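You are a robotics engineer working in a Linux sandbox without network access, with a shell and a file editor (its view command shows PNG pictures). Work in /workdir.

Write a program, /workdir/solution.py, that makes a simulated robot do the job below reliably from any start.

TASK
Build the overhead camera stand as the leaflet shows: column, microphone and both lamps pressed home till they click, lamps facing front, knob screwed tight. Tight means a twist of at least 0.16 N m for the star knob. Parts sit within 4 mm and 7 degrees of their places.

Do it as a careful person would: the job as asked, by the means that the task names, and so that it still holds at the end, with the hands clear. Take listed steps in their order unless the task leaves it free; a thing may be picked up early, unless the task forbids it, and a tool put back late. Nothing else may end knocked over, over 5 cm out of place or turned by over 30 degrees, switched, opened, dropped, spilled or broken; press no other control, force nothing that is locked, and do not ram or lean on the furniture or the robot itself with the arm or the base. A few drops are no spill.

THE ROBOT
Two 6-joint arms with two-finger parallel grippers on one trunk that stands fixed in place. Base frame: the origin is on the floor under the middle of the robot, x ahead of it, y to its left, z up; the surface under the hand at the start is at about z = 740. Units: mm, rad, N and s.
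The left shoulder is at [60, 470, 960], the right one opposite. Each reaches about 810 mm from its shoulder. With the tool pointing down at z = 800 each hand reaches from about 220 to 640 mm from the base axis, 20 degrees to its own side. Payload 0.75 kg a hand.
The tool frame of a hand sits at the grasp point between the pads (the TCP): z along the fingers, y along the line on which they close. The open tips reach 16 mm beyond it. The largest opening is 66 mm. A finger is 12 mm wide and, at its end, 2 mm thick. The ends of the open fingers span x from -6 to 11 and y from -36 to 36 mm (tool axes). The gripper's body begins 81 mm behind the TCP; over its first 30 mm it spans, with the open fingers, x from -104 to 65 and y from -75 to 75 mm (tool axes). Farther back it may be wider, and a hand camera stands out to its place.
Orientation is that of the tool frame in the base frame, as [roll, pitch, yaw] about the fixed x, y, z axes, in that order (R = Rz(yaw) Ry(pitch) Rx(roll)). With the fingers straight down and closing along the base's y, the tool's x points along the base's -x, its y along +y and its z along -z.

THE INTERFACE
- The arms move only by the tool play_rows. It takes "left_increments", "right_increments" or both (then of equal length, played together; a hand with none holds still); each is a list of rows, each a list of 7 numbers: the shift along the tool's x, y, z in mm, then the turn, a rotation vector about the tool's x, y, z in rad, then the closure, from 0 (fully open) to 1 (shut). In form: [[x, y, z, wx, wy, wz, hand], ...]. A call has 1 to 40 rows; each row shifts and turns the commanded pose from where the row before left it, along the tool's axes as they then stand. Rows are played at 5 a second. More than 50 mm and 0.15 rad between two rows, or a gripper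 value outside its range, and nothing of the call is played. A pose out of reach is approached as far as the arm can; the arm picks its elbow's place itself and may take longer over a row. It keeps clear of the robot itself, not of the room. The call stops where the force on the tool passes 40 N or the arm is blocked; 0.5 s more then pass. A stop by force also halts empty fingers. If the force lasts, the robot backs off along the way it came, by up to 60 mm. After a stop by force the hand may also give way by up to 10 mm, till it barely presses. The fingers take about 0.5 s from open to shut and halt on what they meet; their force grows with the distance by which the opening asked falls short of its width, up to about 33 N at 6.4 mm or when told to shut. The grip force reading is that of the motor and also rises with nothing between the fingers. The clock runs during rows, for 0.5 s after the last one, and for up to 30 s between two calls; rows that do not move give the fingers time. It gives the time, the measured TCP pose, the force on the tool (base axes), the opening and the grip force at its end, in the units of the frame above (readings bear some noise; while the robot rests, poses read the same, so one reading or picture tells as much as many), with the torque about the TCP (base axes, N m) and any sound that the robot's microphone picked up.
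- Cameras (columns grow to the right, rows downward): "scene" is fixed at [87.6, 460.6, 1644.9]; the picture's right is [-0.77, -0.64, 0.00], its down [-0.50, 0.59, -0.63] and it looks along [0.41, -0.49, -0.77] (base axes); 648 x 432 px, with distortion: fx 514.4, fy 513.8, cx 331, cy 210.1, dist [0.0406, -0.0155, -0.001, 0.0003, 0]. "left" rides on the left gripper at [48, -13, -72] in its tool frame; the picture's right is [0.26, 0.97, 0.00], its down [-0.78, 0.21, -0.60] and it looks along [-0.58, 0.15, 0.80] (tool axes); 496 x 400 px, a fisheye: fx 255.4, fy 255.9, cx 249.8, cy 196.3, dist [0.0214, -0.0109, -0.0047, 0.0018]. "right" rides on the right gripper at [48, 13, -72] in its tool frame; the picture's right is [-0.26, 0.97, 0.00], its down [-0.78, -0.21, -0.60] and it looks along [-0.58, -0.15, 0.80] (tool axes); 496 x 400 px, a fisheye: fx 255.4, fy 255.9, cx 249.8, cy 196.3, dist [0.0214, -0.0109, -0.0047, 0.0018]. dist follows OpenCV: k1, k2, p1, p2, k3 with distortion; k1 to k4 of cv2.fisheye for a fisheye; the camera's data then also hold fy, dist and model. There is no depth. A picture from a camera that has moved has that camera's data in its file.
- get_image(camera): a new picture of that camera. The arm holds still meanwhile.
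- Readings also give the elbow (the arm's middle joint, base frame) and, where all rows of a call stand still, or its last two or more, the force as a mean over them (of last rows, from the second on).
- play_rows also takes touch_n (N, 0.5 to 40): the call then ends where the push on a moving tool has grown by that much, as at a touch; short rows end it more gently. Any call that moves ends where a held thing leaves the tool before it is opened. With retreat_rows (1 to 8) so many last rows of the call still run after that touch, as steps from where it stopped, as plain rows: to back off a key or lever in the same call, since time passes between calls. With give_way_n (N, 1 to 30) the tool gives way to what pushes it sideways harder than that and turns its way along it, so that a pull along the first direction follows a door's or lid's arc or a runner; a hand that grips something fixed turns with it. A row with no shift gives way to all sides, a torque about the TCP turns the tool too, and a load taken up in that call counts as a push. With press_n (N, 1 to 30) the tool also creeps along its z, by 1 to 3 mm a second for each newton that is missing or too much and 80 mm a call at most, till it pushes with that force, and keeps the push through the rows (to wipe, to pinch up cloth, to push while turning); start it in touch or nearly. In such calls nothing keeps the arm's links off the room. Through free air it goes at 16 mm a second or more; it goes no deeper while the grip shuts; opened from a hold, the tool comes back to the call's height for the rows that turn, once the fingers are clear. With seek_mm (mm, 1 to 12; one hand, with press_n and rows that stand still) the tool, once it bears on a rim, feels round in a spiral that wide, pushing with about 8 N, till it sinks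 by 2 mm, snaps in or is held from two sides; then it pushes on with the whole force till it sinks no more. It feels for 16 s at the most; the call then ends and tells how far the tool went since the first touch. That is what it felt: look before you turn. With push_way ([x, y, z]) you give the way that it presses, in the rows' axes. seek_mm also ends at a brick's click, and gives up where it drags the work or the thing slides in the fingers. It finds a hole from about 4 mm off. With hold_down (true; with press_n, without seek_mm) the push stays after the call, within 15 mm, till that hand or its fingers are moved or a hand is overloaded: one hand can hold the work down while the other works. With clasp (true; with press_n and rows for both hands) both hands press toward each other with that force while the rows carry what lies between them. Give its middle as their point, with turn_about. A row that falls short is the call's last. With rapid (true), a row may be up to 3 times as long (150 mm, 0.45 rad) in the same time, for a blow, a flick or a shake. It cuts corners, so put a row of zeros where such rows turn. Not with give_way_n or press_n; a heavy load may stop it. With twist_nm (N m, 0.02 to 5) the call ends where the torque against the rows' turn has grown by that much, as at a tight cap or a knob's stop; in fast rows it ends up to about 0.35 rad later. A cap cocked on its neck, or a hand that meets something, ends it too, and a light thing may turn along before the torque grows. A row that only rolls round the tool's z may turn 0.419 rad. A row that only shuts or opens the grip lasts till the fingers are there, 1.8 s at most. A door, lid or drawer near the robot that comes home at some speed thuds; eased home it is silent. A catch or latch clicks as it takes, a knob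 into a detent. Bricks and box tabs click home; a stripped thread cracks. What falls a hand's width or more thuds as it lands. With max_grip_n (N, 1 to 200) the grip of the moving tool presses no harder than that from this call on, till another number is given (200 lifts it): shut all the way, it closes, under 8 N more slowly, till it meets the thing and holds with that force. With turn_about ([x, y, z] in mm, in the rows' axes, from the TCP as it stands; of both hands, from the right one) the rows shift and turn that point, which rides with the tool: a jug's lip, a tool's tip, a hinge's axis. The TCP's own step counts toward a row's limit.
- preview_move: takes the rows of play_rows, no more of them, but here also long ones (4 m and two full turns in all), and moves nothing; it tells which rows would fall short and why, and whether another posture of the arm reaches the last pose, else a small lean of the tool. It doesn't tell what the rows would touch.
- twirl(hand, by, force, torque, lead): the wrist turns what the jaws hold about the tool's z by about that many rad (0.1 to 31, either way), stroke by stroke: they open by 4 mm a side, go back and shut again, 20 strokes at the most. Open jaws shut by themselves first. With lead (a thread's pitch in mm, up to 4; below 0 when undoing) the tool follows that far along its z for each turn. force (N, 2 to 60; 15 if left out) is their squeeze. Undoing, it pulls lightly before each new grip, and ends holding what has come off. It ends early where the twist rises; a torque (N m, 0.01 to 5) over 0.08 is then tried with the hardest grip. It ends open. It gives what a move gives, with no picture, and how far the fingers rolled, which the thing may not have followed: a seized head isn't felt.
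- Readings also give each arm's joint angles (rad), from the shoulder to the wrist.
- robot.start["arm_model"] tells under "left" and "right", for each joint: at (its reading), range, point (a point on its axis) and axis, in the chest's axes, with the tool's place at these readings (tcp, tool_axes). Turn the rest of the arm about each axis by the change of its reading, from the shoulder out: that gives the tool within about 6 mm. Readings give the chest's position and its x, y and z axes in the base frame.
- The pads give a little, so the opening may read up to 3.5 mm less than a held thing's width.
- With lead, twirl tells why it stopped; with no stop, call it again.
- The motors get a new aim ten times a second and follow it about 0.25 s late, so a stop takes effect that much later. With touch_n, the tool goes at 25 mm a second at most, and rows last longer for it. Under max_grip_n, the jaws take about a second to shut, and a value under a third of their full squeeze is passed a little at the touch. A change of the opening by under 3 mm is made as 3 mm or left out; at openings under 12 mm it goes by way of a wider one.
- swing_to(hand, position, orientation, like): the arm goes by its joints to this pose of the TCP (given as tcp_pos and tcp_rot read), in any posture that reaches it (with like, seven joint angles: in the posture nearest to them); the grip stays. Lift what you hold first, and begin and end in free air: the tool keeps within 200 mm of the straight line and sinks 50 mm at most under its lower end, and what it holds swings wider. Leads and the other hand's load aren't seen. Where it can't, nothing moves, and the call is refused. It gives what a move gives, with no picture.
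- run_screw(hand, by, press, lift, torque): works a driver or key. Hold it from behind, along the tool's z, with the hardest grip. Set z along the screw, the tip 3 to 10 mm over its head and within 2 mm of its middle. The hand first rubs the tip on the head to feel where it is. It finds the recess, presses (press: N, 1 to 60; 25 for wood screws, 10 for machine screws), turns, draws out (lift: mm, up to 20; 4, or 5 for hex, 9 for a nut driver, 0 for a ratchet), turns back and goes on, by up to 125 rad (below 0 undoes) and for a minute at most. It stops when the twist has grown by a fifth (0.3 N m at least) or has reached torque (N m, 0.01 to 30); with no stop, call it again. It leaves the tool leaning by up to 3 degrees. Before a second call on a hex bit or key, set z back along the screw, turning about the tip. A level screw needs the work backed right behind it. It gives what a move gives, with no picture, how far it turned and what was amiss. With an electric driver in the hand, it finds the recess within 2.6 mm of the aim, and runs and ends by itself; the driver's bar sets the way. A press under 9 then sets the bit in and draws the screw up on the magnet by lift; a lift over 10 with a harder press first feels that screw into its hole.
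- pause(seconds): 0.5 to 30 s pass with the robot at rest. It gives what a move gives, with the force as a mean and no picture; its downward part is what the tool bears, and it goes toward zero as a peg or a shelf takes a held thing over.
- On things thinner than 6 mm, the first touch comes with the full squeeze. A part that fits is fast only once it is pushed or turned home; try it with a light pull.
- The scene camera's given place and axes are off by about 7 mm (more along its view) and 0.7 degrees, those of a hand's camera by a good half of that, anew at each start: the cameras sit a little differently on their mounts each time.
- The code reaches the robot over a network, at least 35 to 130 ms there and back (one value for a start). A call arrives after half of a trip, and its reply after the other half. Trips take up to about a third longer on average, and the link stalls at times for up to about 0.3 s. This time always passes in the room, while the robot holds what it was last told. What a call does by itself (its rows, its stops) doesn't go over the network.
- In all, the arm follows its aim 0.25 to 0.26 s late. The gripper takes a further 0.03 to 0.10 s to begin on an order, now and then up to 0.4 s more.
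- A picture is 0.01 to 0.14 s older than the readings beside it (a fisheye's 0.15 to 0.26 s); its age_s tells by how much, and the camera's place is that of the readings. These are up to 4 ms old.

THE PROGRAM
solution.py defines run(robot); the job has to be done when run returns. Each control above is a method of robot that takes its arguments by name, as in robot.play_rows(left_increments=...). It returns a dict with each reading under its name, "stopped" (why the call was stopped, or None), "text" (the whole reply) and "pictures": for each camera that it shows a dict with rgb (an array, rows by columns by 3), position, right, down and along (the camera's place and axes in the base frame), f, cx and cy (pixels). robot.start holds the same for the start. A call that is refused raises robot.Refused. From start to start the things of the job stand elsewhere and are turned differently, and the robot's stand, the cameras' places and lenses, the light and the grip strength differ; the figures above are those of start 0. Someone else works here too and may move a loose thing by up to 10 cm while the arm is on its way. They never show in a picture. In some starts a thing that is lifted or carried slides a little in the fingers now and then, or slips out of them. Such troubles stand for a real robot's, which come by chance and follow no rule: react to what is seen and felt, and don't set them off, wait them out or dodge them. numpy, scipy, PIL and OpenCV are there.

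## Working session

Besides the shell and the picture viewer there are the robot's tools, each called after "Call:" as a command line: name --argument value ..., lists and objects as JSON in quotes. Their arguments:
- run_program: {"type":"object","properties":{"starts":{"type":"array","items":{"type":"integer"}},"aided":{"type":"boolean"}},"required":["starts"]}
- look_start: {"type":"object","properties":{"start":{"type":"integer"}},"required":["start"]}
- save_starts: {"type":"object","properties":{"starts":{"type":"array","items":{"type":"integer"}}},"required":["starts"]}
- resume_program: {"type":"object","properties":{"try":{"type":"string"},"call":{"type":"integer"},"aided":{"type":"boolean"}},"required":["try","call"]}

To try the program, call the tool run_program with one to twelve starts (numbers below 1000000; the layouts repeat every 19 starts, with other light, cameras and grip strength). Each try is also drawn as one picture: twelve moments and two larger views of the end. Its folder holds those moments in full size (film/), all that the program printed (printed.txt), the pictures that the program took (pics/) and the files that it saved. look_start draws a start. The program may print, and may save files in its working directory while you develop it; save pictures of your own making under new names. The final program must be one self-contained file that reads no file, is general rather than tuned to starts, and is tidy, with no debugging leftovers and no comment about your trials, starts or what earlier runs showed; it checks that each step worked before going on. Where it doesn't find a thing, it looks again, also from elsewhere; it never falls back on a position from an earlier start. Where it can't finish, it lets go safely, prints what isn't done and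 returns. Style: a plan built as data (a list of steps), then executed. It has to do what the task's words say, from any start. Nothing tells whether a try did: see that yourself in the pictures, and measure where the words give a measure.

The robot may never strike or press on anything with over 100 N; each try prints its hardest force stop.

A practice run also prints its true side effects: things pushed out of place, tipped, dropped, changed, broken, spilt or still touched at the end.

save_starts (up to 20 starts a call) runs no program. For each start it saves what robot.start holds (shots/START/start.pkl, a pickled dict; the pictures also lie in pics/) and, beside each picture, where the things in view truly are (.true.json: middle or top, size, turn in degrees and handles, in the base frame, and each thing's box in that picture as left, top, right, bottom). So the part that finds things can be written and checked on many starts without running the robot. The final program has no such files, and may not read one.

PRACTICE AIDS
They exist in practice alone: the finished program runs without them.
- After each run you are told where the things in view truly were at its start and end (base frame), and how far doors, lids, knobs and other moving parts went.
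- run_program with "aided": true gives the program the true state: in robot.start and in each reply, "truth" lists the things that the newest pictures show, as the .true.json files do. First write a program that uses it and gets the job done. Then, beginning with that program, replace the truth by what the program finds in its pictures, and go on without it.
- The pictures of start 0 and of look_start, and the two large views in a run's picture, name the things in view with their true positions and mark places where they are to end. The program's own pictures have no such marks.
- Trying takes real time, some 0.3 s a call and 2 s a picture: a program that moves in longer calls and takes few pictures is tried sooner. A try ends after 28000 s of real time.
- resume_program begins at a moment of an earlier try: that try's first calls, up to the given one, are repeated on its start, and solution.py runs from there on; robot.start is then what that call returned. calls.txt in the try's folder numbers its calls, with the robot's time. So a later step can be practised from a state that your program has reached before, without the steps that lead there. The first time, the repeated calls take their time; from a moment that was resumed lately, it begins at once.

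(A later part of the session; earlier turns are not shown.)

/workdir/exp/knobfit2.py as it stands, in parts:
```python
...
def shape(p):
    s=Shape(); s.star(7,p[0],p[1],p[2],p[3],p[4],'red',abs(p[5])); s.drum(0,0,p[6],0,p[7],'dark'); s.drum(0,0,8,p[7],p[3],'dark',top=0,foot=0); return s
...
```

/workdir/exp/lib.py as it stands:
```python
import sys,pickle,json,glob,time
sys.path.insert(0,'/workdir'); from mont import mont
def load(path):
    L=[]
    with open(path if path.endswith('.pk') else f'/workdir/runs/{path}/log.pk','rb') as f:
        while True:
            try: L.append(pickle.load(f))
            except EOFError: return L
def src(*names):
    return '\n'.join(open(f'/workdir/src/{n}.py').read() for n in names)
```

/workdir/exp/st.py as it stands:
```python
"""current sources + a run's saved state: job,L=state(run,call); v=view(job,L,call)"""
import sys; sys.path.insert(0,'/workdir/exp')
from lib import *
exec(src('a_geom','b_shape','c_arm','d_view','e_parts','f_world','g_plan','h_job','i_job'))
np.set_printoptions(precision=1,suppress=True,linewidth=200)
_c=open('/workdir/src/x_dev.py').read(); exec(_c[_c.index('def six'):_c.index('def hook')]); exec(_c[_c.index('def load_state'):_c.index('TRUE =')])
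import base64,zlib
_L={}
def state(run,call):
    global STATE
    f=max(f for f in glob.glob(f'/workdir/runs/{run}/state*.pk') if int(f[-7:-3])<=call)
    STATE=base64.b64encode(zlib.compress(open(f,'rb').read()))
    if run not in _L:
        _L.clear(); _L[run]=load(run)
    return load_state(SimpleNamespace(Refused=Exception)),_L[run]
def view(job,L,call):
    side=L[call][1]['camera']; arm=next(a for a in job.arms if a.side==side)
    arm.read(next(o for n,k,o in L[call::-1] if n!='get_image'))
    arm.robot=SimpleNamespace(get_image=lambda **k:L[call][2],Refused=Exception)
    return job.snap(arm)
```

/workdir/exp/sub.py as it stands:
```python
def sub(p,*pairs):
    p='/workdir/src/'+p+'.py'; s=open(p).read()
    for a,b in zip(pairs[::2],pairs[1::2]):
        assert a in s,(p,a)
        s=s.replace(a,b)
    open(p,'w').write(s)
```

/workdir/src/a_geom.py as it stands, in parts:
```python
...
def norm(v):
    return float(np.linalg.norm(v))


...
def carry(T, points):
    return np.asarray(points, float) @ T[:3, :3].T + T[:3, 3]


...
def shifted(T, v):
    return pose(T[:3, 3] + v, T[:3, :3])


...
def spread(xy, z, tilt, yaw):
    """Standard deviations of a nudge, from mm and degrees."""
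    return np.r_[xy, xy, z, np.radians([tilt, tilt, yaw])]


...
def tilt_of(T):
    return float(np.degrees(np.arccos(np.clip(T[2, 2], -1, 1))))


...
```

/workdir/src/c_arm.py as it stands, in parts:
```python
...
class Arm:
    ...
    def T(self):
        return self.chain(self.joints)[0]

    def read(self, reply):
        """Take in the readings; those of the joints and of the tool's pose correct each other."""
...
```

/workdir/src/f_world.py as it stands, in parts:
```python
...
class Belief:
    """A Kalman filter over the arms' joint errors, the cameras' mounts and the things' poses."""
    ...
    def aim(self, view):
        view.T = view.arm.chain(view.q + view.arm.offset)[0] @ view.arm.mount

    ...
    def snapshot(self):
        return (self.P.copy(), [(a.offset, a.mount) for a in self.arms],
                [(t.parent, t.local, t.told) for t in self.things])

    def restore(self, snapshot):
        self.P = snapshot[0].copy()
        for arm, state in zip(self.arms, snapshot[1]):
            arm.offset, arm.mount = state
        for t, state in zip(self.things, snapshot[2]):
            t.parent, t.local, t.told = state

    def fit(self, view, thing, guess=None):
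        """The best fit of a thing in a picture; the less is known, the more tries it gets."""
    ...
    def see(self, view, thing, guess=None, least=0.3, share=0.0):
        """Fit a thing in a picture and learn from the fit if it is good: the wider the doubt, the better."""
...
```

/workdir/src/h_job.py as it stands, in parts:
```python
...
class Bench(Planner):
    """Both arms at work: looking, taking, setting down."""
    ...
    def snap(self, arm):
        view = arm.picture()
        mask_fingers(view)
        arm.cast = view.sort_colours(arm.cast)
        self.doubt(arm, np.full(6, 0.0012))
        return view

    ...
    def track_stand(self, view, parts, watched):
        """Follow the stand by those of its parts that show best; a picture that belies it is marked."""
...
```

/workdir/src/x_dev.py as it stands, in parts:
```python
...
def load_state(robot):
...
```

View /workdir/tmp/m.png

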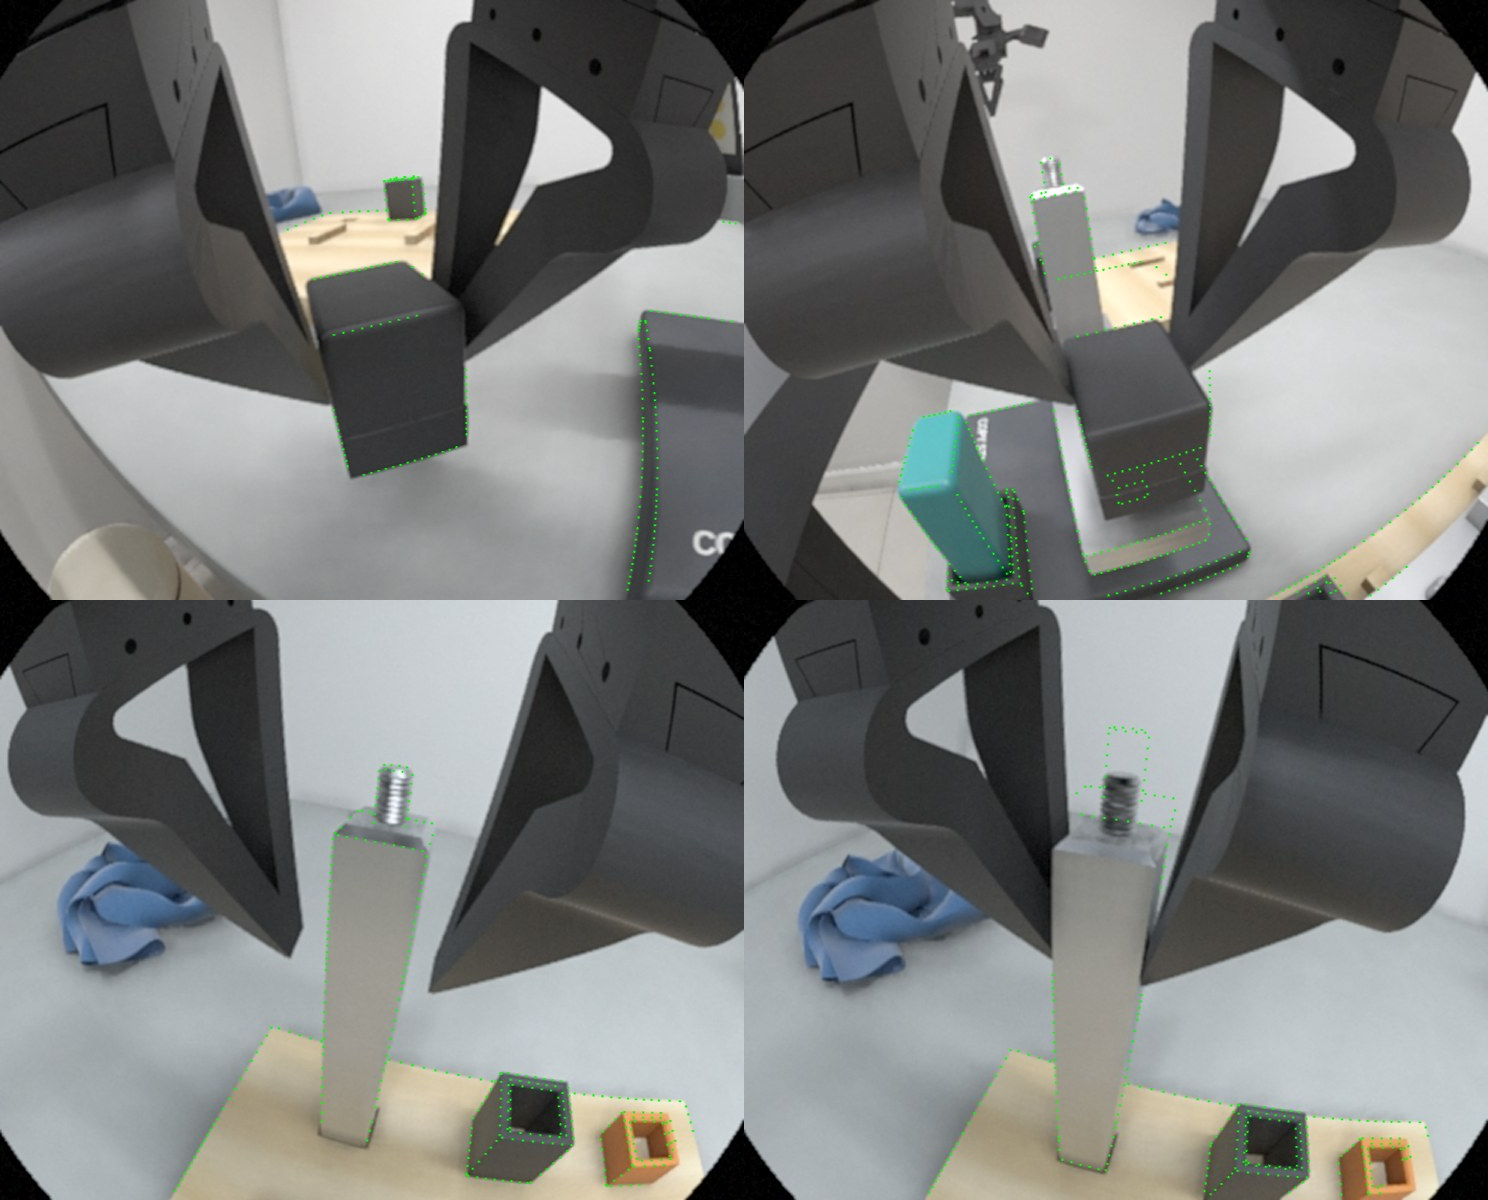

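```bash
cd /workdir/exp; cat > /tmp/pD.py <<'E'
CREEP, SLIDE, WRENCH = np.r_[0.4, 0.1, 0.4, 0.003, 0.01, 0.003], np.r_[3, 0.2, 3, 0.005, 0.1, 0.005], np.r_[9, 1.5, 9, 0.1, 0.4, 0.1]
SLIDES = (0, CREEP), (0, SLIDE), (6, SLIDE), (12, SLIDE), (18, SLIDE), (0, WRENCH)
def track(self, view, things, doubts, merit=lambda fit: fit.edges, enough=0.72):
        before, best = self.snapshot(), (-1.0, None, {})
        for doubt in doubts:
            doubt()
            fits = {t: fit for t in things for fit in [self.see(view, t)] if fit}
            counts = np.array([fit.count for fit in fits.values()])
            rating = counts @ [merit(fit) * fit.good for fit in fits.values()] / max(counts.sum(), 1)
            if rating > best[0] + MARGIN:
                best = rating, self.snapshot() if rating else before, fits
            self.restore(before)
            if not fits or best[0] > enough:
                break
        self.restore(best[1])
        self.aim(view)
        view.fits.update({t: fit for t, fit in best[2].items() if fit.good})
        return best[0]
MARGIN=0.06
def look(self, arm, *watched):
        view = self.snap(arm)
        view.fits = {}
        near = [t for t in self.things if t.known and not isinstance(t.parent, Arm) and
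                (t in watched or norm(t.middle - view.T[:3, 3]) < 260 + 1.2 * t.shape.size)]
        loose = sorted((t for t in near if t.root is not self.base), key=lambda t: -t.shape.size)
        for thing in loose:
            if thing not in watched:
                self.see(view, thing, least=0.45, share=0.55)
        self.track_stand(view, [t for t in near if t not in loose], watched)
        part=arm.load
        def slid(depth, sigma):
            part.local = shifted(part.local, -depth * arm.T[2, :3] * [1, 0, 1])
            self.doubt(part, sigma, part.pivot)
        self.track(view, [part], [partial(slid, *s) for s in SLIDES], lambda fit: fit.score / (1 + fit.spill), 0.8)
        return view
Bench.track=track; Bench.look=look
E
OMP_NUM_THREADS=1 timeout 570 python3 held_eval.py /tmp/pD.py battery,column,"right lamp",spacer > /tmp/held2.txt 2>&1; grep -v _start /tmp/held2.txt; grep _start /tmp/held2.txt | awk '$NF>1'
```

```text
battery        139 mean [ 0.7 -0.3  0.3  0.3] sd [1.1 1.3 1.2 1.1 0.7] max [4.6 4.8 5.5 3.7 2.4] edges 0.81 none 0
column         121 mean [-0.2 -0.1  0.5  0. ] sd [1.  1.7 2.  0.7 0.2] max [ 3.3 13.7 15.5  2.5  0.8] edges 0.78 none 0
short spacer   117 mean [ 0.3 -0.2 -0.   0.1] sd [0.8 1.7 0.6 0.5 0.1] max [ 3.6 16.6  1.9  2.3  0.2] edges 0.84 none 0
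lamp           145 mean [-0.   0.1 -0.3  0.6] sd [0.7 2.1 1.1 2.6 0.1] max [ 2.6 18.7  7.8 21.8  0.3] edges 0.88 none 0
long spacer    113 mean [ 0.3 -0.1 -0.2  0.3] sd [1.1 2.5 0.6 0.6 0.1] max [ 5.8 19.3  1.8  4.6  0.3] edges 0.82 none 0
016_start14 245 lamp [ 0.6  4.  -0.8  0.7  0.1  0.8] 2
016_start14 302 long spacer [  2.1 -15.6  -0.9   0.4   0.1   0.8] 3
019_start59 48 battery [ 2.9 -2.4  5.5  2.8  2.3  0.8] 5
019_start61 85 column [-2.5 -2.2  7.1  0.5 -0.1  0.6] 3
019_start62 87 column [-0.2 -4.5  0.4  0.2 -0.5  0.7] 2
019_start62 211 lamp [-0.1 -3.3 -0.  -0.3  0.2  0.8] 5
```

```bash
cd /workdir/exp; cat > held_one.py <<'E'
"""held_one.py PATCH RUN NAME : per-level ratings"""
from st import *
import st
if sys.argv[1]!='-': exec(open(sys.argv[1]).read(),vars(st))
TRUE={'base':'camera stand base','battery':'battery pack','boom':'camera boom','camera':'small camera','column':'square column','lamp':'little lamp','knob':'star knob'}
old=st.Belief.see; LOG=[]
def see(job,v,t,*a,**k):
    f=old(job,v,t,*a,**k)
    if isinstance(t.parent,st.Arm) and f: LOG.append(f'{f.edges:.2f}*{f.agree:.2f}/{f.spill:.2f}{"" if f.good else "x"} n{f.count:.0f} {carry(t.local,t.pivot)[[0,2]]}')
    return f
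st.Belief.see=see
for c in pickle.load(open(f'/workdir/tmp/held/{sys.argv[2]}.pk','rb')):
    if c['name']!=sys.argv[3]: continue
    st.STATE=base64.b64encode(zlib.compress(c['state'])); job=load_state(SimpleNamespace(Refused=Exception)); part=job.parts[c['name']]
    for i,side,w,prev,pic in c['looks'][:int(sys.argv[4])]:
        arm=next(a for a in job.arms if a.side==side); arm.read(prev); arm.robot=SimpleNamespace(get_image=lambda **k:pic,Refused=Exception)
        LOG.clear(); v=job.look(arm,*[job.parts[n] for n in w])
        tr=lambda t:min([x for x in pic['truth'] if x['name']==TRUE.get(t.kind,t.kind)],key=lambda x:norm(x['centre']-t.middle),default=None)
        a=tr(part); print(i,part.middle-a['centre'],round(tilt_of(part.T)),round(a['tilt']),' | '.join(LOG))
E
for a in "019_start62 right_lamp 8" "019_start61 column 3" "019_start59 battery 4" "019_start57 right_lamp 4"; do set -- $a; echo $a; OMP_NUM_THREADS=1 python3 held_one.py /tmp/pD.py $1 "${2/_/ }" $3; done
```

```text
019_start62 right_lamp 8
211 [-3.4  1.8 -0.1] 1 1 0.81*0.43/0.16 n99 [2.3 9.5] | 0.81*0.43/0.16 n99 [2.4 9.4] | 0.81*0.43/0.16 n99 [2.4 9.4] | 0.67*0.35/0.37x n104 [10.6 18.3] | 0.53*0.45/0.41x n110 [15.  22.4] | 0.81*0.43/0.16 n99 [2.4 9.4]
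214 [ 2.   1.  -6.7] 8 1 0.80*0.46/0.11 n99 [2.4 9.4] | 0.81*0.46/0.11 n99 [2.4 9.4] | 0.81*0.46/0.11 n99 [2.4 9.4] | 0.71*0.42/0.18 n104 [ 4.2 15.9] | 0.47*0.69/0.24 n126 [22.9 27.2] | 0.80*0.46/0.11 n99 [2.4 9.4]
216 [ 3.2  0.7 -8.1] 3 2 0.61*0.77/0.31 n58 [ 4.2 16.1] | 0.89*0.80/0.27 n54 [ 1.5 12.5] | 0.79*0.76/0.42 n56 [ 5.1 18.3] | 0.79*0.79/0.27 n58 [ 1.8 13.5] | 0.61*0.71/0.37 n57 [18.4 26.2] | 0.91*0.79/0.32 n68 [ 1.2 15.6]
218 [ 7.7  1.5 -3.7] 24 2 0.74*0.75/0.38 n56 [ 5.1 18.2] | 0.92*0.80/0.33 n39 [ 1.5 15.6] | 0.92*0.80/0.33 n39 [ 1.6 16.1] | 0.63*0.71/0.41 n52 [16.4 28.1] | 0.50*0.72/0.39 n67 [21.7 33.1] | 0.87*0.75/0.31 n37 [-1.5 18. ]
221 [ 7.3  1.2 -2.8] 23 2 0.89*0.76/0.47 n37 [-1.6 18. ] | 0.88*0.75/0.47 n37 [-1.6 18. ] | 0.89*0.80/0.55 n40 [ 4.8 21.7] | 0.82*0.76/0.66 n32 [ 1.7 26. ] | 0.72*0.85/0.50 n32 [13.6 24.3] | 0.83*0.75/0.47 n39 [-1.6 18. ]
019_start61 column 3
85 [-7.1  5.6  7.3] 1 1 0.46*0.75/0.00 n118 [1.4 8.3] | 0.53*0.72/0.00x n116 [0.9 8.3] | 0.55*0.70/0.00x n118 [ 3.3 13.8] | 0.64*0.68/0.00 n120 [ 6.9 20.9] | 0.70*0.66/0.00 n116 [10.  27.9] | 0.61*0.71/0.00 n118 [ 9.5 17.7]
87 [-6.3  6.3  6.5] 1 1 0.61*0.69/0.00 n120 [ 7.  21.1] | 0.65*0.68/0.00 n120 [ 7.1 21.7] | 0.69*0.66/0.00 n120 [10.2 28. ] | 0.63*0.63/0.00 n116 [12.  32.3] | 0.60*0.64/0.00 n114 [13.4 35.9] | 0.65*0.68/0.00 n120 [ 7.  21.8]
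102 [-8.7  4.   3.5] 1 1 0.70*0.74/0.00 n112 [ 3.3 11.1] | 0.73*0.72/0.00 n114 [ 3.5 13.5] | 0.73*0.72/0.00 n114 [ 3.4 13.6] | 0.72*0.71/0.00 n114 [ 3.3 13.7] | 0.59*0.70/0.00x n117 [10.3 25.3] | 0.66*0.73/0.00 n114 [ 5.4 17.6]
104 [-5.4  6.1  2. ] 0 2 0.63*0.76/0.00 n114 [ 3.5 11.3] | 0.73*0.78/0.00 n114 [ 4.6 13.8] | 0.73*0.78/0.00 n114 [ 4.5 13.9] | 0.64*0.80/0.00 n117 [ 6.7 18.2] | 0.59*0.78/0.00x n117 [10.3 27.7] | 0.77*0.76/0.00 n116 [ 3.2 15.2]
106 [-5.7  5.7  1.4] 0 2 0.75*0.78/0.00 n114 [ 4.5 13.9] | 0.75*0.78/0.00 n114 [ 4.4 14. ] | 0.75*0.78/0.00 n114 [ 4.4 14. ] | 0.61*0.78/0.00 n112 [ 8.8 25.1] | 0.57*0.80/0.00x n111 [11.5 30.4] | 0.76*0.77/0.00 n114 [ 4.3 14.1]
019_start59 battery 4
46 [-1.9 -0.8 -0.2] 1 1 0.76*0.90/0.00 n65 [ 2.7 10. ] | 0.76*0.90/0.00 n66 [ 2.6 10.1] | 0.76*0.90/0.00 n66 [ 2.6 10.2] | 0.75*0.91/0.00 n66 [ 2.5 10.3] | 0.42*0.96/0.20x n52 [ 3.1 27.5] | 0.76*0.90/0.00 n66 [ 2.6 10.1]
48 [-4.7 -3.6  5.6] 3 0 0.56*0.86/0.01 n64 [ 3.2 10.1] | 0.72*0.89/0.01 n63 [ 2.8 12. ] | 0.72*0.94/0.01 n60 [ 2.9 15.2] | 0.72*0.93/0.01 n62 [ 2.8 15.3] | 0.71*0.93/0.01 n62 [ 2.8 15.4] | 0.84*0.84/0.00 n57 [5.2 9.6]
50 [-6.1 -4.   5. ] 0 4 0.78*0.84/0.01 n57 [5.3 9.3] | 0.78*0.84/0.01 n57 [5.3 9.3] | 0.78*0.84/0.01 n58 [5.3 9.4] | 0.64*0.91/0.07 n54 [ 4.9 18.8] | 0.47*0.83/0.31x n65 [ 6.  27.5] | 0.81*0.84/0.00 n57 [5.5 9.1]
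52 [-5.2 -4.6  2.5] 3 5 0.61*0.84/0.01 n56 [5.3 9.1] | 0.68*0.86/0.01 n61 [ 4.9 11.8] | 0.67*0.86/0.01 n61 [ 4.9 11.8] | 0.61*0.89/0.08 n60 [ 5.2 18.8] | 0.66*0.87/0.01 n61 [ 4.8 12.1] | 0.75*0.81/0.01 n61 [7.9 8.9]
019_start57 right_lamp 4
222 [-0.2 -2.   0.2] 1 0 0.86*0.98/0.03 n105 [2.9 7.2]
224 [ 0.8 -1.9 -0.2] 0 1 0.84*0.98/0.30 n105 [2.9 7.2] | 0.84*0.98/0.30 n105 [2.9 7.2] | 0.84*0.98/0.30 n105 [2.9 7.2] | 0.55*0.66/0.62 n98 [ 3. 20.] | 0.49*0.60/0.74x n97 [ 5.  25.1] | 0.86*0.98/0.30 n103 [2.9 7.1]
240 [-0.2 -2.2  0.3] 1 1 0.89*0.98/0.11 n51 [3.6 8. ] | 0.89*0.98/0.11 n51 [3.7 7.9] | 0.88*0.98/0.12 n54 [3.6 8.1] | 0.62*0.86/0.29 n61 [12.1 21.4] | 0.58*0.86/0.29 n67 [12.2 21.8] | 0.89*0.97/0.11 n49 [3.9 7.1]
243 [-2.  -0.9 -0.2] 8 9 0.53*0.81/0.08 n51 [3.7 8.1] | 0.54*0.77/0.12 n56 [3.2 5.2] | 0.57*0.85/0.02 n62 [ 7.6 13.6] | 0.84*0.98/0.05 n73 [12.4 25. ] | 0.84*0.98/0.13 n73 [12.4 25.1] | 0.55*0.77/0.12x n58 [3.6 8. ]
245 [-1.6 -0.4 -0.1] 3 2 0.50*0.99/0.05 n74 [13.1 25. ] | 0.81*0.99/0.04 n70 [13.9 22.7] | 0.80*0.99/0.04 n70 [13.8 22.8] | 0.42*1.00/0.27x n84 [19.2 34.9] | 0.59*0.99/0.34 n65 [28.3 41.3] | 0.87*0.99/0.04 n69 [13.9 22.6]
247 [-1.9 -0.7 -0. ] 2 1 0.65*0.99/0.03 n70 [14.3 22.5] | 0.83*0.99/0.04 n68 [14.5 21.2] | 0.83*0.99/0.04 n68 [14.5 21.3] | 0.46*1.00/0.23 n84 [21.5 31.3] | 0.59*1.00/0.35 n81 [27.9 39.5] | 0.86*0.99/0.03 n66 [14.5 21.3]
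```

```bash
cd /workdir/exp; sed -e 's/lambda fit: fit.score \/ (1 + fit.spill), 0.8)/enough=0.76)/' -e 's/np.r_\[9, 1.5, 9, 0.1, 0.4, 0.1\]/np.r_[9, 0.4, 9, 0.02, 0.4, 0.02]/' -e 's/MARGIN=0.06/MARGIN=0.05/' /tmp/pD.py > /tmp/pE.py
for a in "019_start61 column 3" "019_start59 battery 5" ; do set -- $a; echo $a; OMP_NUM_THREADS=1 python3 held_one.py /tmp/pE.py $1 "${2/_/ }" $3; done
OMP_NUM_THREADS=1 timeout 540 python3 held_eval.py /tmp/pE.py > /tmp/held2.txt 2>&1; grep -v _start /tmp/held2.txt; grep _start /tmp/held2.txt | awk '$NF>1'
```

```text
019_start61 column 3
85 [-6.9  5.5 -0.4] 1 1 0.46*0.75/0.00 n118 [1.4 8.3] | 0.53*0.72/0.00x n116 [0.9 8.3] | 0.55*0.70/0.00x n118 [ 3.3 13.8] | 0.64*0.68/0.00 n120 [ 6.9 20.9] | 0.70*0.66/0.00 n116 [10.  27.9] | 0.64*0.70/0.00 n116 [ 9.5 18.5]
87 [-6.5  6.2 -0.9] 1 1 0.69*0.66/0.00 n118 [10.1 27.9] | 0.70*0.66/0.00 n116 [10.2 27.9] | 0.61*0.64/0.00 n116 [13.5 35.7] | 0.61*0.64/0.00 n114 [13.4 35.9] | 0.57*0.63/0.00x n114 [17.1 44.4] | 0.67*0.63/0.00 n120 [10.4 29.3]
102 [-8.7  4.   3.5] 1 1 0.70*0.74/0.00 n112 [ 3.3 11.1] | 0.73*0.72/0.00 n114 [ 3.5 13.5] | 0.73*0.72/0.00 n114 [ 3.4 13.6] | 0.72*0.71/0.00 n114 [ 3.3 13.7] | 0.59*0.70/0.00x n117 [10.3 25.3] | 0.73*0.71/0.00 n114 [ 3.3 13.7]
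104 [-5.4  6.1  2. ] 0 2 0.63*0.76/0.00 n114 [ 3.5 11.3] | 0.73*0.78/0.00 n114 [ 4.6 13.8] | 0.73*0.78/0.00 n114 [ 4.5 13.9] | 0.64*0.80/0.00 n117 [ 6.7 18.2] | 0.59*0.78/0.00x n117 [10.3 27.7] | 0.73*0.78/0.00 n114 [ 4.5 13.9]
106 [-5.7  5.7  1.4] 0 2 0.75*0.78/0.00 n114 [ 4.5 13.9] | 0.75*0.78/0.00 n114 [ 4.4 14. ] | 0.75*0.78/0.00 n114 [ 4.4 14. ] | 0.61*0.78/0.00 n112 [ 8.8 25.1] | 0.57*0.80/0.00x n111 [11.5 30.4] | 0.75*0.78/0.00 n114 [ 4.4 14. ]
019_start59 battery 5
46 [-1.9 -0.8 -0.2] 1 1 0.76*0.90/0.00 n65 [ 2.7 10. ]
48 [-1.8 -0.7  3.2] 1 0 0.56*0.86/0.01 n64 [ 3.2 10.1] | 0.72*0.89/0.01 n63 [ 2.8 12. ] | 0.72*0.94/0.01 n60 [ 2.9 15.2] | 0.72*0.93/0.01 n62 [ 2.8 15.3] | 0.71*0.93/0.01 n62 [ 2.8 15.4] | 0.72*0.93/0.01 n60 [ 2.8 15.2]
50 [-2.8 -1.   2.7] 3 4 0.71*0.89/0.03 n65 [ 2.7 11.9] | 0.71*0.89/0.03 n66 [ 2.7 11.9] | 0.72*0.94/0.03 n62 [ 2.8 15.2] | 0.72*0.94/0.03 n62 [ 2.8 15.3] | 0.49*0.95/0.35x n48 [ 3.7 29.9] | 0.73*0.89/0.03 n65 [ 2.7 12. ]
52 [-1.9 -0.8  0.2] 5 5 0.66*0.88/0.04 n65 [ 2.7 11.6] | 0.72*0.93/0.03 n60 [ 2.9 14.4] | 0.71*0.93/0.03 n61 [ 2.9 14.5] | 0.52*0.97/0.10 n58 [ 2.6 22. ] | 0.71*0.94/0.04 n66 [ 1.5 15.9] | 0.73*0.91/0.04 n62 [ 3.  14.3]
57 [-2.3 -0.3 -0.4] 5 5 0.68*0.93/0.06 n59 [ 3.1 14.5] | 0.68*0.93/0.05 n59 [ 3.1 14.5] | 0.69*0.93/0.05 n61 [ 3.  14.7] | 0.60*0.96/0.13 n57 [ 3.  21.2] | 0.60*0.96/0.13 n57 [ 2.9 21.6] | 0.72*0.93/0.04 n60 [ 3.  14.6]
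battery        139 mean [ 0.3  0.  -0.   0.1] sd [0.9 1.2 1.  0.8 0.4] max [3.7 4.8 3.1 2.2 1. ] edges 0.78 none 0
column         121 mean [-0.2 -0.1  0.6  0.1] sd [1.  1.7 0.8 0.7 0.2] max [ 3.3 13.7  3.7  2.4  0.8] edges 0.79 none 0
short spacer   117 mean [ 0.3 -0.1 -0.   0.1] sd [0.8 1.7 0.6 0.6 0.1] max [ 3.6 16.6  1.9  4.8  0.2] edges 0.84 none 0
lamp bar       116 mean [-0.1  0.1  0.1  0.1] sd [0.7 1.1 0.6 0.5 0.1] max [2.1 7.1 2.4 0.9 0.2] edges 0.82 none 0
lamp           261 mean [-0.1 -0.1 -0.1  0.1] sd [0.6 1.5 0.5 0.6 0.1] max [ 2.6 18.7  1.8  2.8  0.3] edges 0.90 none 0
long spacer    113 mean [ 0.3 -0.1 -0.2  0.3] sd [1.1 2.5 0.6 0.6 0.1] max [ 5.8 19.3  1.8  4.6  0.3] edges 0.82 none 0
boom           114 mean [ 0.   0.  -0.5  0.2] sd [0.6 1.8 0.5 0.3 0.1] max [ 2.  17.1  1.6  0.8  0.3] edges 0.81 none 0
knob           116 mean [-0.   0.4 -0.1  0. ] sd [0.7 0.9 0.5 0.7 0.1] max [3.2 4.  1.4 1.8 0.3] edges 0.86 none 0
counterweight  113 mean [ 0. -0.  0.  0.] sd [0.8 1.3 0.5 0.5 0.1] max [2.3 5.3 1.4 2.1 0.2] edges 0.92 none 0
microphone     113 mean [ 0.4 -0.2  0.6 -0. ] sd [0.7 1.1 0.6 0.8 0.1] max [2.  4.7 2.1 4.1 0.3] edges 0.90 none 0
camera         116 mean [ 0.3 -0.2  0.6  0.1] sd [0.8 1.1 0.6 0.5 0.1] max [3.8 4.4 1.9 1.  0.3] edges 0.80 none 0
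016_start14 212 lamp [ 0.9  4.4 -1.3  0.2  0.1  0.9] 3
016_start14 302 long spacer [  2.1 -15.6  -0.9   0.4   0.1   0.8] 3
019_start61 85 column [-2.5 -2.  -0.5  0.2 -0.2  0.7] 3
```

```bash
cd /workdir/exp; cat > /tmp/e.py <<'E'
from sub import sub
sub('h_job',
"SLIDES = spread(0.3, 0.3, 0.5, 0.5), np.r_[4, 1, 4, 0.04, 0.17, 0.04], np.r_[9, 1.5, 9, 0.1, 0.4, 0.1]\n",
"""# How a part may have moved in the fingers since the last look: by how far it slid down, and the doubt of that.
SLIDES = [(0, np.r_[0.4, 0.1, 0.4, 0.003, 0.01, 0.003]),
          *[(depth, np.r_[3, 0.2, 3, 0.005, 0.1, 0.005]) for depth in (0, 6, 12, 18)],
          (0, np.r_[9, 0.4, 9, 0.02, 0.4, 0.02])]
""",
"""            self.track(view, [arm.load], [partial(self.doubt, arm.load, sigma, arm.load.pivot) for sigma in SLIDES])
        return view

    def track(self, view, things, doubts):
""",
"""            self.track(view, [arm.load], [partial(self.slide, arm, *slide) for slide in SLIDES], 0.76)
        return view

    def slide(self, arm, depth, sigma):
        part = arm.load
        part.local = shifted(part.local, -depth * arm.T[2, :3] * [1, 0, 1])
        self.doubt(part, sigma, part.pivot)

    def track(self, view, things, doubts, enough=0.72):
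""",
"if edges > best[0] + 0.06:","if edges > best[0] + 0.05:",
"if not fits or edges > 0.72:","if not fits or best[0] > enough:")
E
PYTHONPATH=$PYTHONPATH:. python3 /tmp/e.py; cd ..; cat src/a_geom.py src/g_plan.py
```

```text
from contextlib import suppress
from copy import copy
from functools import cached_property, lru_cache, partial
from itertools import product
from types import SimpleNamespace

import cv2
import numpy as np
from scipy.spatial.transform import Rotation

EX, EY, EZ = np.eye(3)


# ---------------------------------------------------------------- geometry
def unit(v):
    return v / np.maximum(np.linalg.norm(v, axis=-1, keepdims=True), 1e-9)


def norm(v):
    return float(np.linalg.norm(v))


def rot(w):
    return cv2.Rodrigues(np.array(w, float))[0]


def rotvec(R):
    return Rotation.from_matrix(R).as_rotvec()


def turn(axis, degrees):
    return rot(np.asarray(axis) * np.radians(degrees))


def pose(p=(0, 0, 0), R=None):
    T = np.eye(4)
    T[:3, 3] = p
    if R is not None:
        T[:3, :3] = R
    return T


def flat(x, y, z, yaw=0.0):
    return pose((x, y, z), turn(EZ, yaw))


def inv(T):
    return pose(-T[:3, :3].T @ T[:3, 3], T[:3, :3].T)


def carry(T, points):
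    return np.asarray(points, float) @ T[:3, :3].T + T[:3, 3]


def nudged(T, d):
    """T shifted by d[:3] and turned about its own origin by d[3:], both in the outer axes."""
    return pose(T[:3, 3] + d[:3], rot(d[3:6]) @ T[:3, :3])


def shifted(T, v):
    return pose(T[:3, 3] + v, T[:3, :3])


def gap(A, B):
    """The nudge that takes B to A."""
    return np.r_[A[:3, 3] - B[:3, 3], rotvec(A[:3, :3] @ B[:3, :3].T)]


def apart(A, B):
    d = gap(A, B)
    return norm(d[:3]), float(np.degrees(norm(d[3:])))


def lever(a):
    """Turns a nudge about one point into the same nudge about the point a further on."""
    M = np.eye(6)
    M[:3, 3:] = np.cross(np.eye(3), a).T
    return M


def spread(xy, z, tilt, yaw):
    """Standard deviations of a nudge, from mm and degrees."""
    return np.r_[xy, xy, z, np.radians([tilt, tilt, yaw])]


def yaw_of(T):
    return float(np.degrees(np.arctan2(T[1, 0], T[0, 0])))


def tilt_of(T):
    return float(np.degrees(np.arccos(np.clip(T[2, 2], -1, 1))))


def wrap(angle, period=360.0):
    return (angle + period / 2) % period - period / 2


# ---------------------------------------------------------------- planning
STAND_OFF, LIFT, BERTH, WRIST_REACH = 45.0, 32.0, 28.0, 588.0
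LEAFLET_SLOPE, TRUNK_FRONT, TRUNK_TOP = 0.4, 170.0, 850.0


def backed(T, distance):
    """Tool poses drawn back along the fingers."""
    return T @ pose((0, 0, -distance))


def raised(T, height):
    return pose((0, 0, height)) @ T


def strain(arm, *poses):
    """How awkward the worst of some tool poses is for an arm; inf where one is out of reach."""
    costs = []
    for T in poses:
        q = arm.solve(T)
        room, lean = arm.room(q), np.arccos(np.clip(-T[..., 2, 2], -1, 1))
        cost = 1.6 * lean ** 2 + 1.5 * ramp(room, 0.3, 0) ** 2 + 0.1 * q[..., 5] ** 2 + 0.1 * q[..., 3] ** 2
        costs.append(np.where(room < 0, np.inf, cost + 0.8 * np.maximum(T[..., 2, 0], 0)))
    return np.max(costs, axis=0)


def paced(arm, path, step):
    """Joint angles spread along a path, so that the tool starts and ends gently."""
    places = np.array([arm.chain(q)[0][:3, 3] for q in path])
    lengths = np.maximum(np.abs(np.diff(path, axis=0)).max(1) / 0.1,
                         np.linalg.norm(np.diff(places, axis=0), axis=1) / step)
    way = np.r_[0, np.cumsum(lengths + 1e-6)]
    count = int(1.15 * way[-1] + 2 * min(way[-1], 1)) + 1
    shares = (1 - np.cos(np.arange(1, count + 1) * np.pi / count)) / 2
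    return np.stack([np.interp(shares * way[-1], way, joint) for joint in path.T], 1)


def crowding(room):
    """The cost of having only so much room."""
    return np.inf if room < 1.5 else float(2.5 * ramp(room, 10, 1.5) ** 2)


def holds(kind, T):
    """The ways of gripping a part that lies at T, each with the tool's pose in the part's axes."""
    up, found = T[2, :3], []
    for rank, (axes, width, centre) in enumerate(GRIPS[kind]):
        if axes != 'r':
            across = [sign * {'x': EX, 'y': EY}[axis] for axis in axes for sign in (-1, 1)]
        elif abs(up[2]) > 0.97:
            across = [twin[:3, 0] for twin in twins(kind)]
        else:
            across = [turn(EZ, roll) @ unit(np.cross(EZ, up)) * sign for roll in (0, -15, 15, -30, 30) for sign in (-1, 1)]
        for y in [y for y in across if abs(y @ up) < 0.72]:
            for lean in np.arange(-64, 65, 8):
                z = turn(y, lean) @ unit((up @ y) * y - up)
                R = np.c_[np.cross(y, z), y, z]
                found.append(SimpleNamespace(tool=pose(centre - R @ PAD, R), width=width, centre=np.array(centre),
                                             round=axes == 'r', cost=0.35 * rank + abs(y @ up)))
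    return found


class Planner(Belief):
    """Finds grips and ways that keep the hand clear of what is known to be on the bench."""

    def clearance(self, points, bodies):
        """How far some points keep from the table, the trunk, the leaflet and these bodies, up to 40 mm."""
        x, y, z = points.T
        ahead = np.maximum(self.leaflet[0] + LEAFLET_SLOPE * (z - TABLE) - x, y - self.leaflet[1])
        least = min(40.0, z.min() - TABLE, ahead.min(), np.maximum(x - TRUNK_FRONT, z - TRUNK_TOP).min())
        for shape, T in bodies:
            local = carry(inv(T), points)
            near = ((local > shape.bounds[0] - least) & (local < shape.bounds[1] + least)).all(1)
            if near.any():
                least = min(least, shape.distance(local[near]).min())
        return least

    def bound_leaflet(self):
        """The leaflet doesn't stand where things lie."""
        for shape, T in self.bodies():
            x, y, _ = carry(T, shape.skin).T
            over = np.array([x.max() - self.leaflet[0], self.leaflet[1] - y.min()]) + 12
            if over.min() > 0:
                self.leaflet = self.leaflet + over * ([1, 0] if over[0] < 2 * over[1] else [0, -1])

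    def room(self, arm, opening, poses, bodies):
        """The hand's clearance in these poses; its body is given a wider berth than its fingers."""
        points = hand_points(round(opening), arm.outward)
        parts = ((points[points[:, 2] > -45], 0.0), (points[points[:, 2] <= -45], 3.0))
        return min(self.clearance(np.vstack([carry(T, part) for T in poses]), bodies) - berth for part, berth in parts)

    def way(self, arm, goal):
        """Joint angles that take the hand, and what it holds, up, across and down to a pose."""
        start, bodies = arm.T, self.bodies(arm.load)
        points = hand_points(round(arm.width), arm.outward)
        if arm.load:
            points = np.vstack([points, carry(arm.load.local, arm.load.shape.skin)])

        def climb(T, level):
            poses = np.array([raised(T, h) for h in np.linspace(0, max(level - T[2, 3], 0), 6)])
            wrist = poses[:, :3, 3] - WRIST_TO_TCP * T[:3, 2] - arm.shoulder
            reach = max(WRIST_REACH, norm(wrist[0]))
            over = np.linalg.norm(wrist[:, :2], axis=1) - np.sqrt(np.maximum(reach ** 2 - wrist[:, 2] ** 2, 0))
            poses[:, :2, 3] -= np.maximum(over, 0)[:, None] * unit(wrist[:, :2])
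            return np.clip(arm.solve(poses), JOINT_LOW + arm.offset - 0.1, JOINT_HIGH + arm.offset + 0.05)

        def least(path):
            return min(self.clearance(carry(arm.chain(q)[0], points), bodies) for q in path)

        best, low = (-np.inf,), min(start[2, 3], goal[2, 3])
        for level in np.arange(low, max(low + 1, 1130), 25):
            up, down = climb(start, level), climb(goal, level)[::-1]
            across = np.linspace(up[-1], down[0], int(np.abs(down[0] - up[-1]).max() / 0.03) + 3)
            over, ends = least(across), least([*up[1:], *down[:-1]])
            merit = min(over / BERTH, 1) + min(ends / 6, 1)
            if merit > best[0] + 0.02:
                best = merit, min(over, ends), (up, across, down)
            if over >= BERTH and ends > min(5, least([up[0], down[-1]]) - 1):
                break
        if best[1] < -4:
            raise Trouble('there is no clear way')
        return np.vstack([paced(arm, leg, step) for leg, step in zip(best[2], (20, 26 if arm.load else 34, 20))])

    def viewpoint(self, point, distance, arms, unlike=(), side=None):
        """An arm and a pose from which its camera sees a point well: otherwise than from some poses, or from a side."""
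        turns = np.array([facing(heading, lean) for heading in range(-150, 151, 15) for lean in range(-20, 51, 10)])
        options = []
        for arm, extra in product(arms, (0, 50, 100)):
            sight = arm.mount[:3, 3] + (distance + extra) * unit(np.array([16, 0, 32]) - arm.mount[:3, 3])
            poses = np.array([pose(point - R @ sight, R) for R in turns])
            cost = strain(arm, poses) + extra / 70 + 0.15 * np.abs(arm.solve(poses) - arm.joints).sum(1)
            for T in unlike:
                cost += 3 * ramp(unit(poses[:, :3, 3] - point) @ unit(T[:3, 3] - point), 0.8, 1.0)
            if side is not None:
                cost += 6 * ramp(unit(poses[:, :3, 3] - point) @ side, 0.6, -0.2)
            options += [(c, arm, T) for c, T in zip(cost, poses) if np.isfinite(c)]
        for _, arm, T in sorted(options, key=lambda option: option[0]):
            if self.room(arm, WIDEST, [T], self.bodies()) > 25:
                return arm, T
        return None, None

    def best_pose(self, poses, opening, arms, bodies, rise=0.0):
        """The arm and the pose among some that is easiest to take up, coming from behind or above."""
        options = [(c + 0.03 * np.abs(arm.solve(T) - arm.joints).sum(), arm, T) for arm in arms
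                   for c, T in zip(strain(arm, poses, raised(poses, rise)), poses) if np.isfinite(c)]
        best = (np.inf, None, None)
        for cost, arm, T in sorted(options, key=lambda option: option[0])[:150]:
            if cost < best[0]:
                cost += crowding(self.room(arm, opening, [T, raised(T, rise)], bodies))
                best = min(best, (cost, arm, T), key=lambda option: option[0])
        return best[1:]

    def plan_move(self, part, start, seats, rise, falls=(0,), lift=LIFT):
        """The best arm, grip and seat for taking a part from a pose to one of some seats, or None."""
        others, options = self.bodies(part), []
        flip = pose(2 * part.shape.bounds.mean(0) * EZ, turn(EX, 180))
        for lying in [start, start @ flip][:1 + (part.kind in REVERSIBLE)]:
            ways = holds(part.kind, lying)
            tools = np.array([way.tool for way in ways]).reshape(-1, 4, 4)
            picks, places = lying @ tools, np.array(seats)[:, None] @ tools
            for arm in self.arms:
                q = arm.solve(picks)
                cost = strain(arm, picks, raised(picks, lift), backed(picks, STAND_OFF)) + [way.cost for way in ways]
                cost = cost + 0.03 * np.abs(q - arm.joints).sum(1) + 0.05 * np.abs(arm.solve(places) - q).sum(2)
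                cost += 1.3 * strain(arm, places, raised(places, rise), backed(places, 30))
                options += [(cost[i, j], arm, lying, ways[j], seats[i]) for i, j in np.argwhere(np.isfinite(cost))]
        best, at_pick, tried = None, {}, 0
        for cost, arm, lying, way, seat in sorted(options, key=lambda option: option[0]):
            if tried > 300 or best and cost > best.cost:
                break
            if (arm, id(way)) not in at_pick:
                at_pick[arm, id(way)] = self.rate_pick(arm, part, lying, way, others)
            extra, opening = at_pick[arm, id(way)]
            if cost + extra < (best.cost if best else np.inf):
                tried, T = tried + 1, seat @ way.tool
                cost += extra + self.rate_release(arm, T, way.width, falls, others)[0]
                cost += 1.5 * self.blind(arm, raised(T, rise), raised(seat, rise - 14)[:3, 3], others)
                if cost < (best.cost if best else np.inf):
                    best = SimpleNamespace(cost=cost, arm=arm, lying=lying, hold=way, seat=seat, opening=opening)
        return best

    def blind(self, arm, T, point, bodies):
        """Whether something stands between a hand's camera and a point."""
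        eye = carry(T, arm.mount[:3, 3])
        return any(shape.hit(carry(inv(U), eye), [point - eye] @ U[:3, :3]).min() < 0.8 for shape, U in bodies)

    def rate_release(self, arm, T, width, falls, others):
        """What it costs to let a part go at a tool pose, or from one of some heights above it, and that height."""
        best = np.inf, 0.0
        for fall in falls:
            room = self.room(arm, width + 9, [backed(raised(T, fall), d) for d in (0, 15, 30)], others)
            best = min(best, (crowding(room) + fall / 25, fall))
            if room > 9:
                break
        return best

    def rate_pick(self, arm, part, lying, way, others):
        """What it costs to take a part in some way, and how far to open the fingers for it."""
        shut = carry(way.tool, hand_points(round(way.width + 2), arm.outward))
        if part.shape.distance(shut).min() < 0.2:
            return np.inf, None
        T = lying @ way.tool
        poses = [backed(T, d) for d in (0, 15, 30, STAND_OFF)]
        return min((crowding(self.room(arm, opening, poses, others)) + extra, opening)
                   for opening, extra in ((min(way.width + 16, WIDEST), 0.0), (way.width + 9, 0.4)))

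    def spots(self, part):
        """Free places on the table where a part can be put down: some between the arms, some near the part."""
        left, right = [t.T[:2, 3] for t in self.things if t.kind == 'board']
        front, bodies, spots = min(left[0], right[0]), self.bodies(part), []
        grid = product(np.arange(max(front - 170, 260), front + 200, 20), np.arange(right[1] - 190, left[1] + 190, 20))
        ring = np.array([[0, 0, 0], *[twin[:3, 0] for twin in twins('knob')]]) * (part.shape.size / 2 + 12)
        free = [np.array([x, y, TABLE]) for x, y in grid if self.clearance(ring + (x, y, TABLE + 16), bodies) > 15.9]
        for ends in [[arm.shoulder for arm in self.arms]] * 3 + [[part.middle]] * 3:
            spots += sorted(free, key=lambda spot: max(norm(spot - end) for end in ends))[:1]
            free = [spot for spot in free if norm(spot - spots[-1]) > 70]
        return spots

    def rests(self, part):
        return [flat(*spot, yaw) @ stance for spot in self.spots(part)
                for number, stance in enumerate(stances(part.kind))
                for yaw in (range(0, 360, 45) if number or HABITS[part.kind][0] else [0])]

    def plan_detour(self, part, seats, rise, falls):
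        """A first move that puts a part down so that a second can take it to its seat; failing that, one that
        leaves a fallen part as near to upright as may be; or None."""
        best = None
        for rest in self.rests(part):
            first = self.plan_move(part, part.T, [rest @ twin for twin in twins(part.kind)], 30)
            if first and (not best or first.cost < best.cost):
                second = self.plan_move(part, first.seat, seats, rise, falls)
                partly = 30 + tilt_of(rest) / 10 if tilt_of(part.T) > max(30, tilt_of(rest) - 10) else np.inf
                first.cost += second.cost + 0.5 * (tilt_of(rest) > 10) if second else partly
                if first.cost < (best.cost if best else np.inf):
                    best = first
        return best

    def plan_rest(self, arm):
        """Where an arm can put down what it holds: upright if it may be, or else back where it was."""
        part = arm.load
        rests = [rest @ twin for rest in self.rests(part) for twin in twins(part.kind)]
        hanging = pose(R=facing(0)) @ part.local
        hanging = raised(hanging, TABLE - carry(hanging, part.shape.skin)[:, 2].min())
        rests = np.array(rests + [shifted(hanging, (*spot[:2], 0)) for spot in self.spots(part)]).reshape(-1, 4, 4)
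        poses = rests @ inv(part.local)
        costs = strain(arm, poses, raised(poses, 30)) + 1 - rests[:, 2, 2] + 5 * (np.abs(rests[:, 2, :3]).max(1) < 0.99)
        for i in np.argsort(costs):
            if costs[i] == np.inf:
                break
            if self.rate_release(arm, poses[i], arm.width, (0, 5), self.bodies(part))[0] < np.inf:
                return rests[i]
        return part.origin
```

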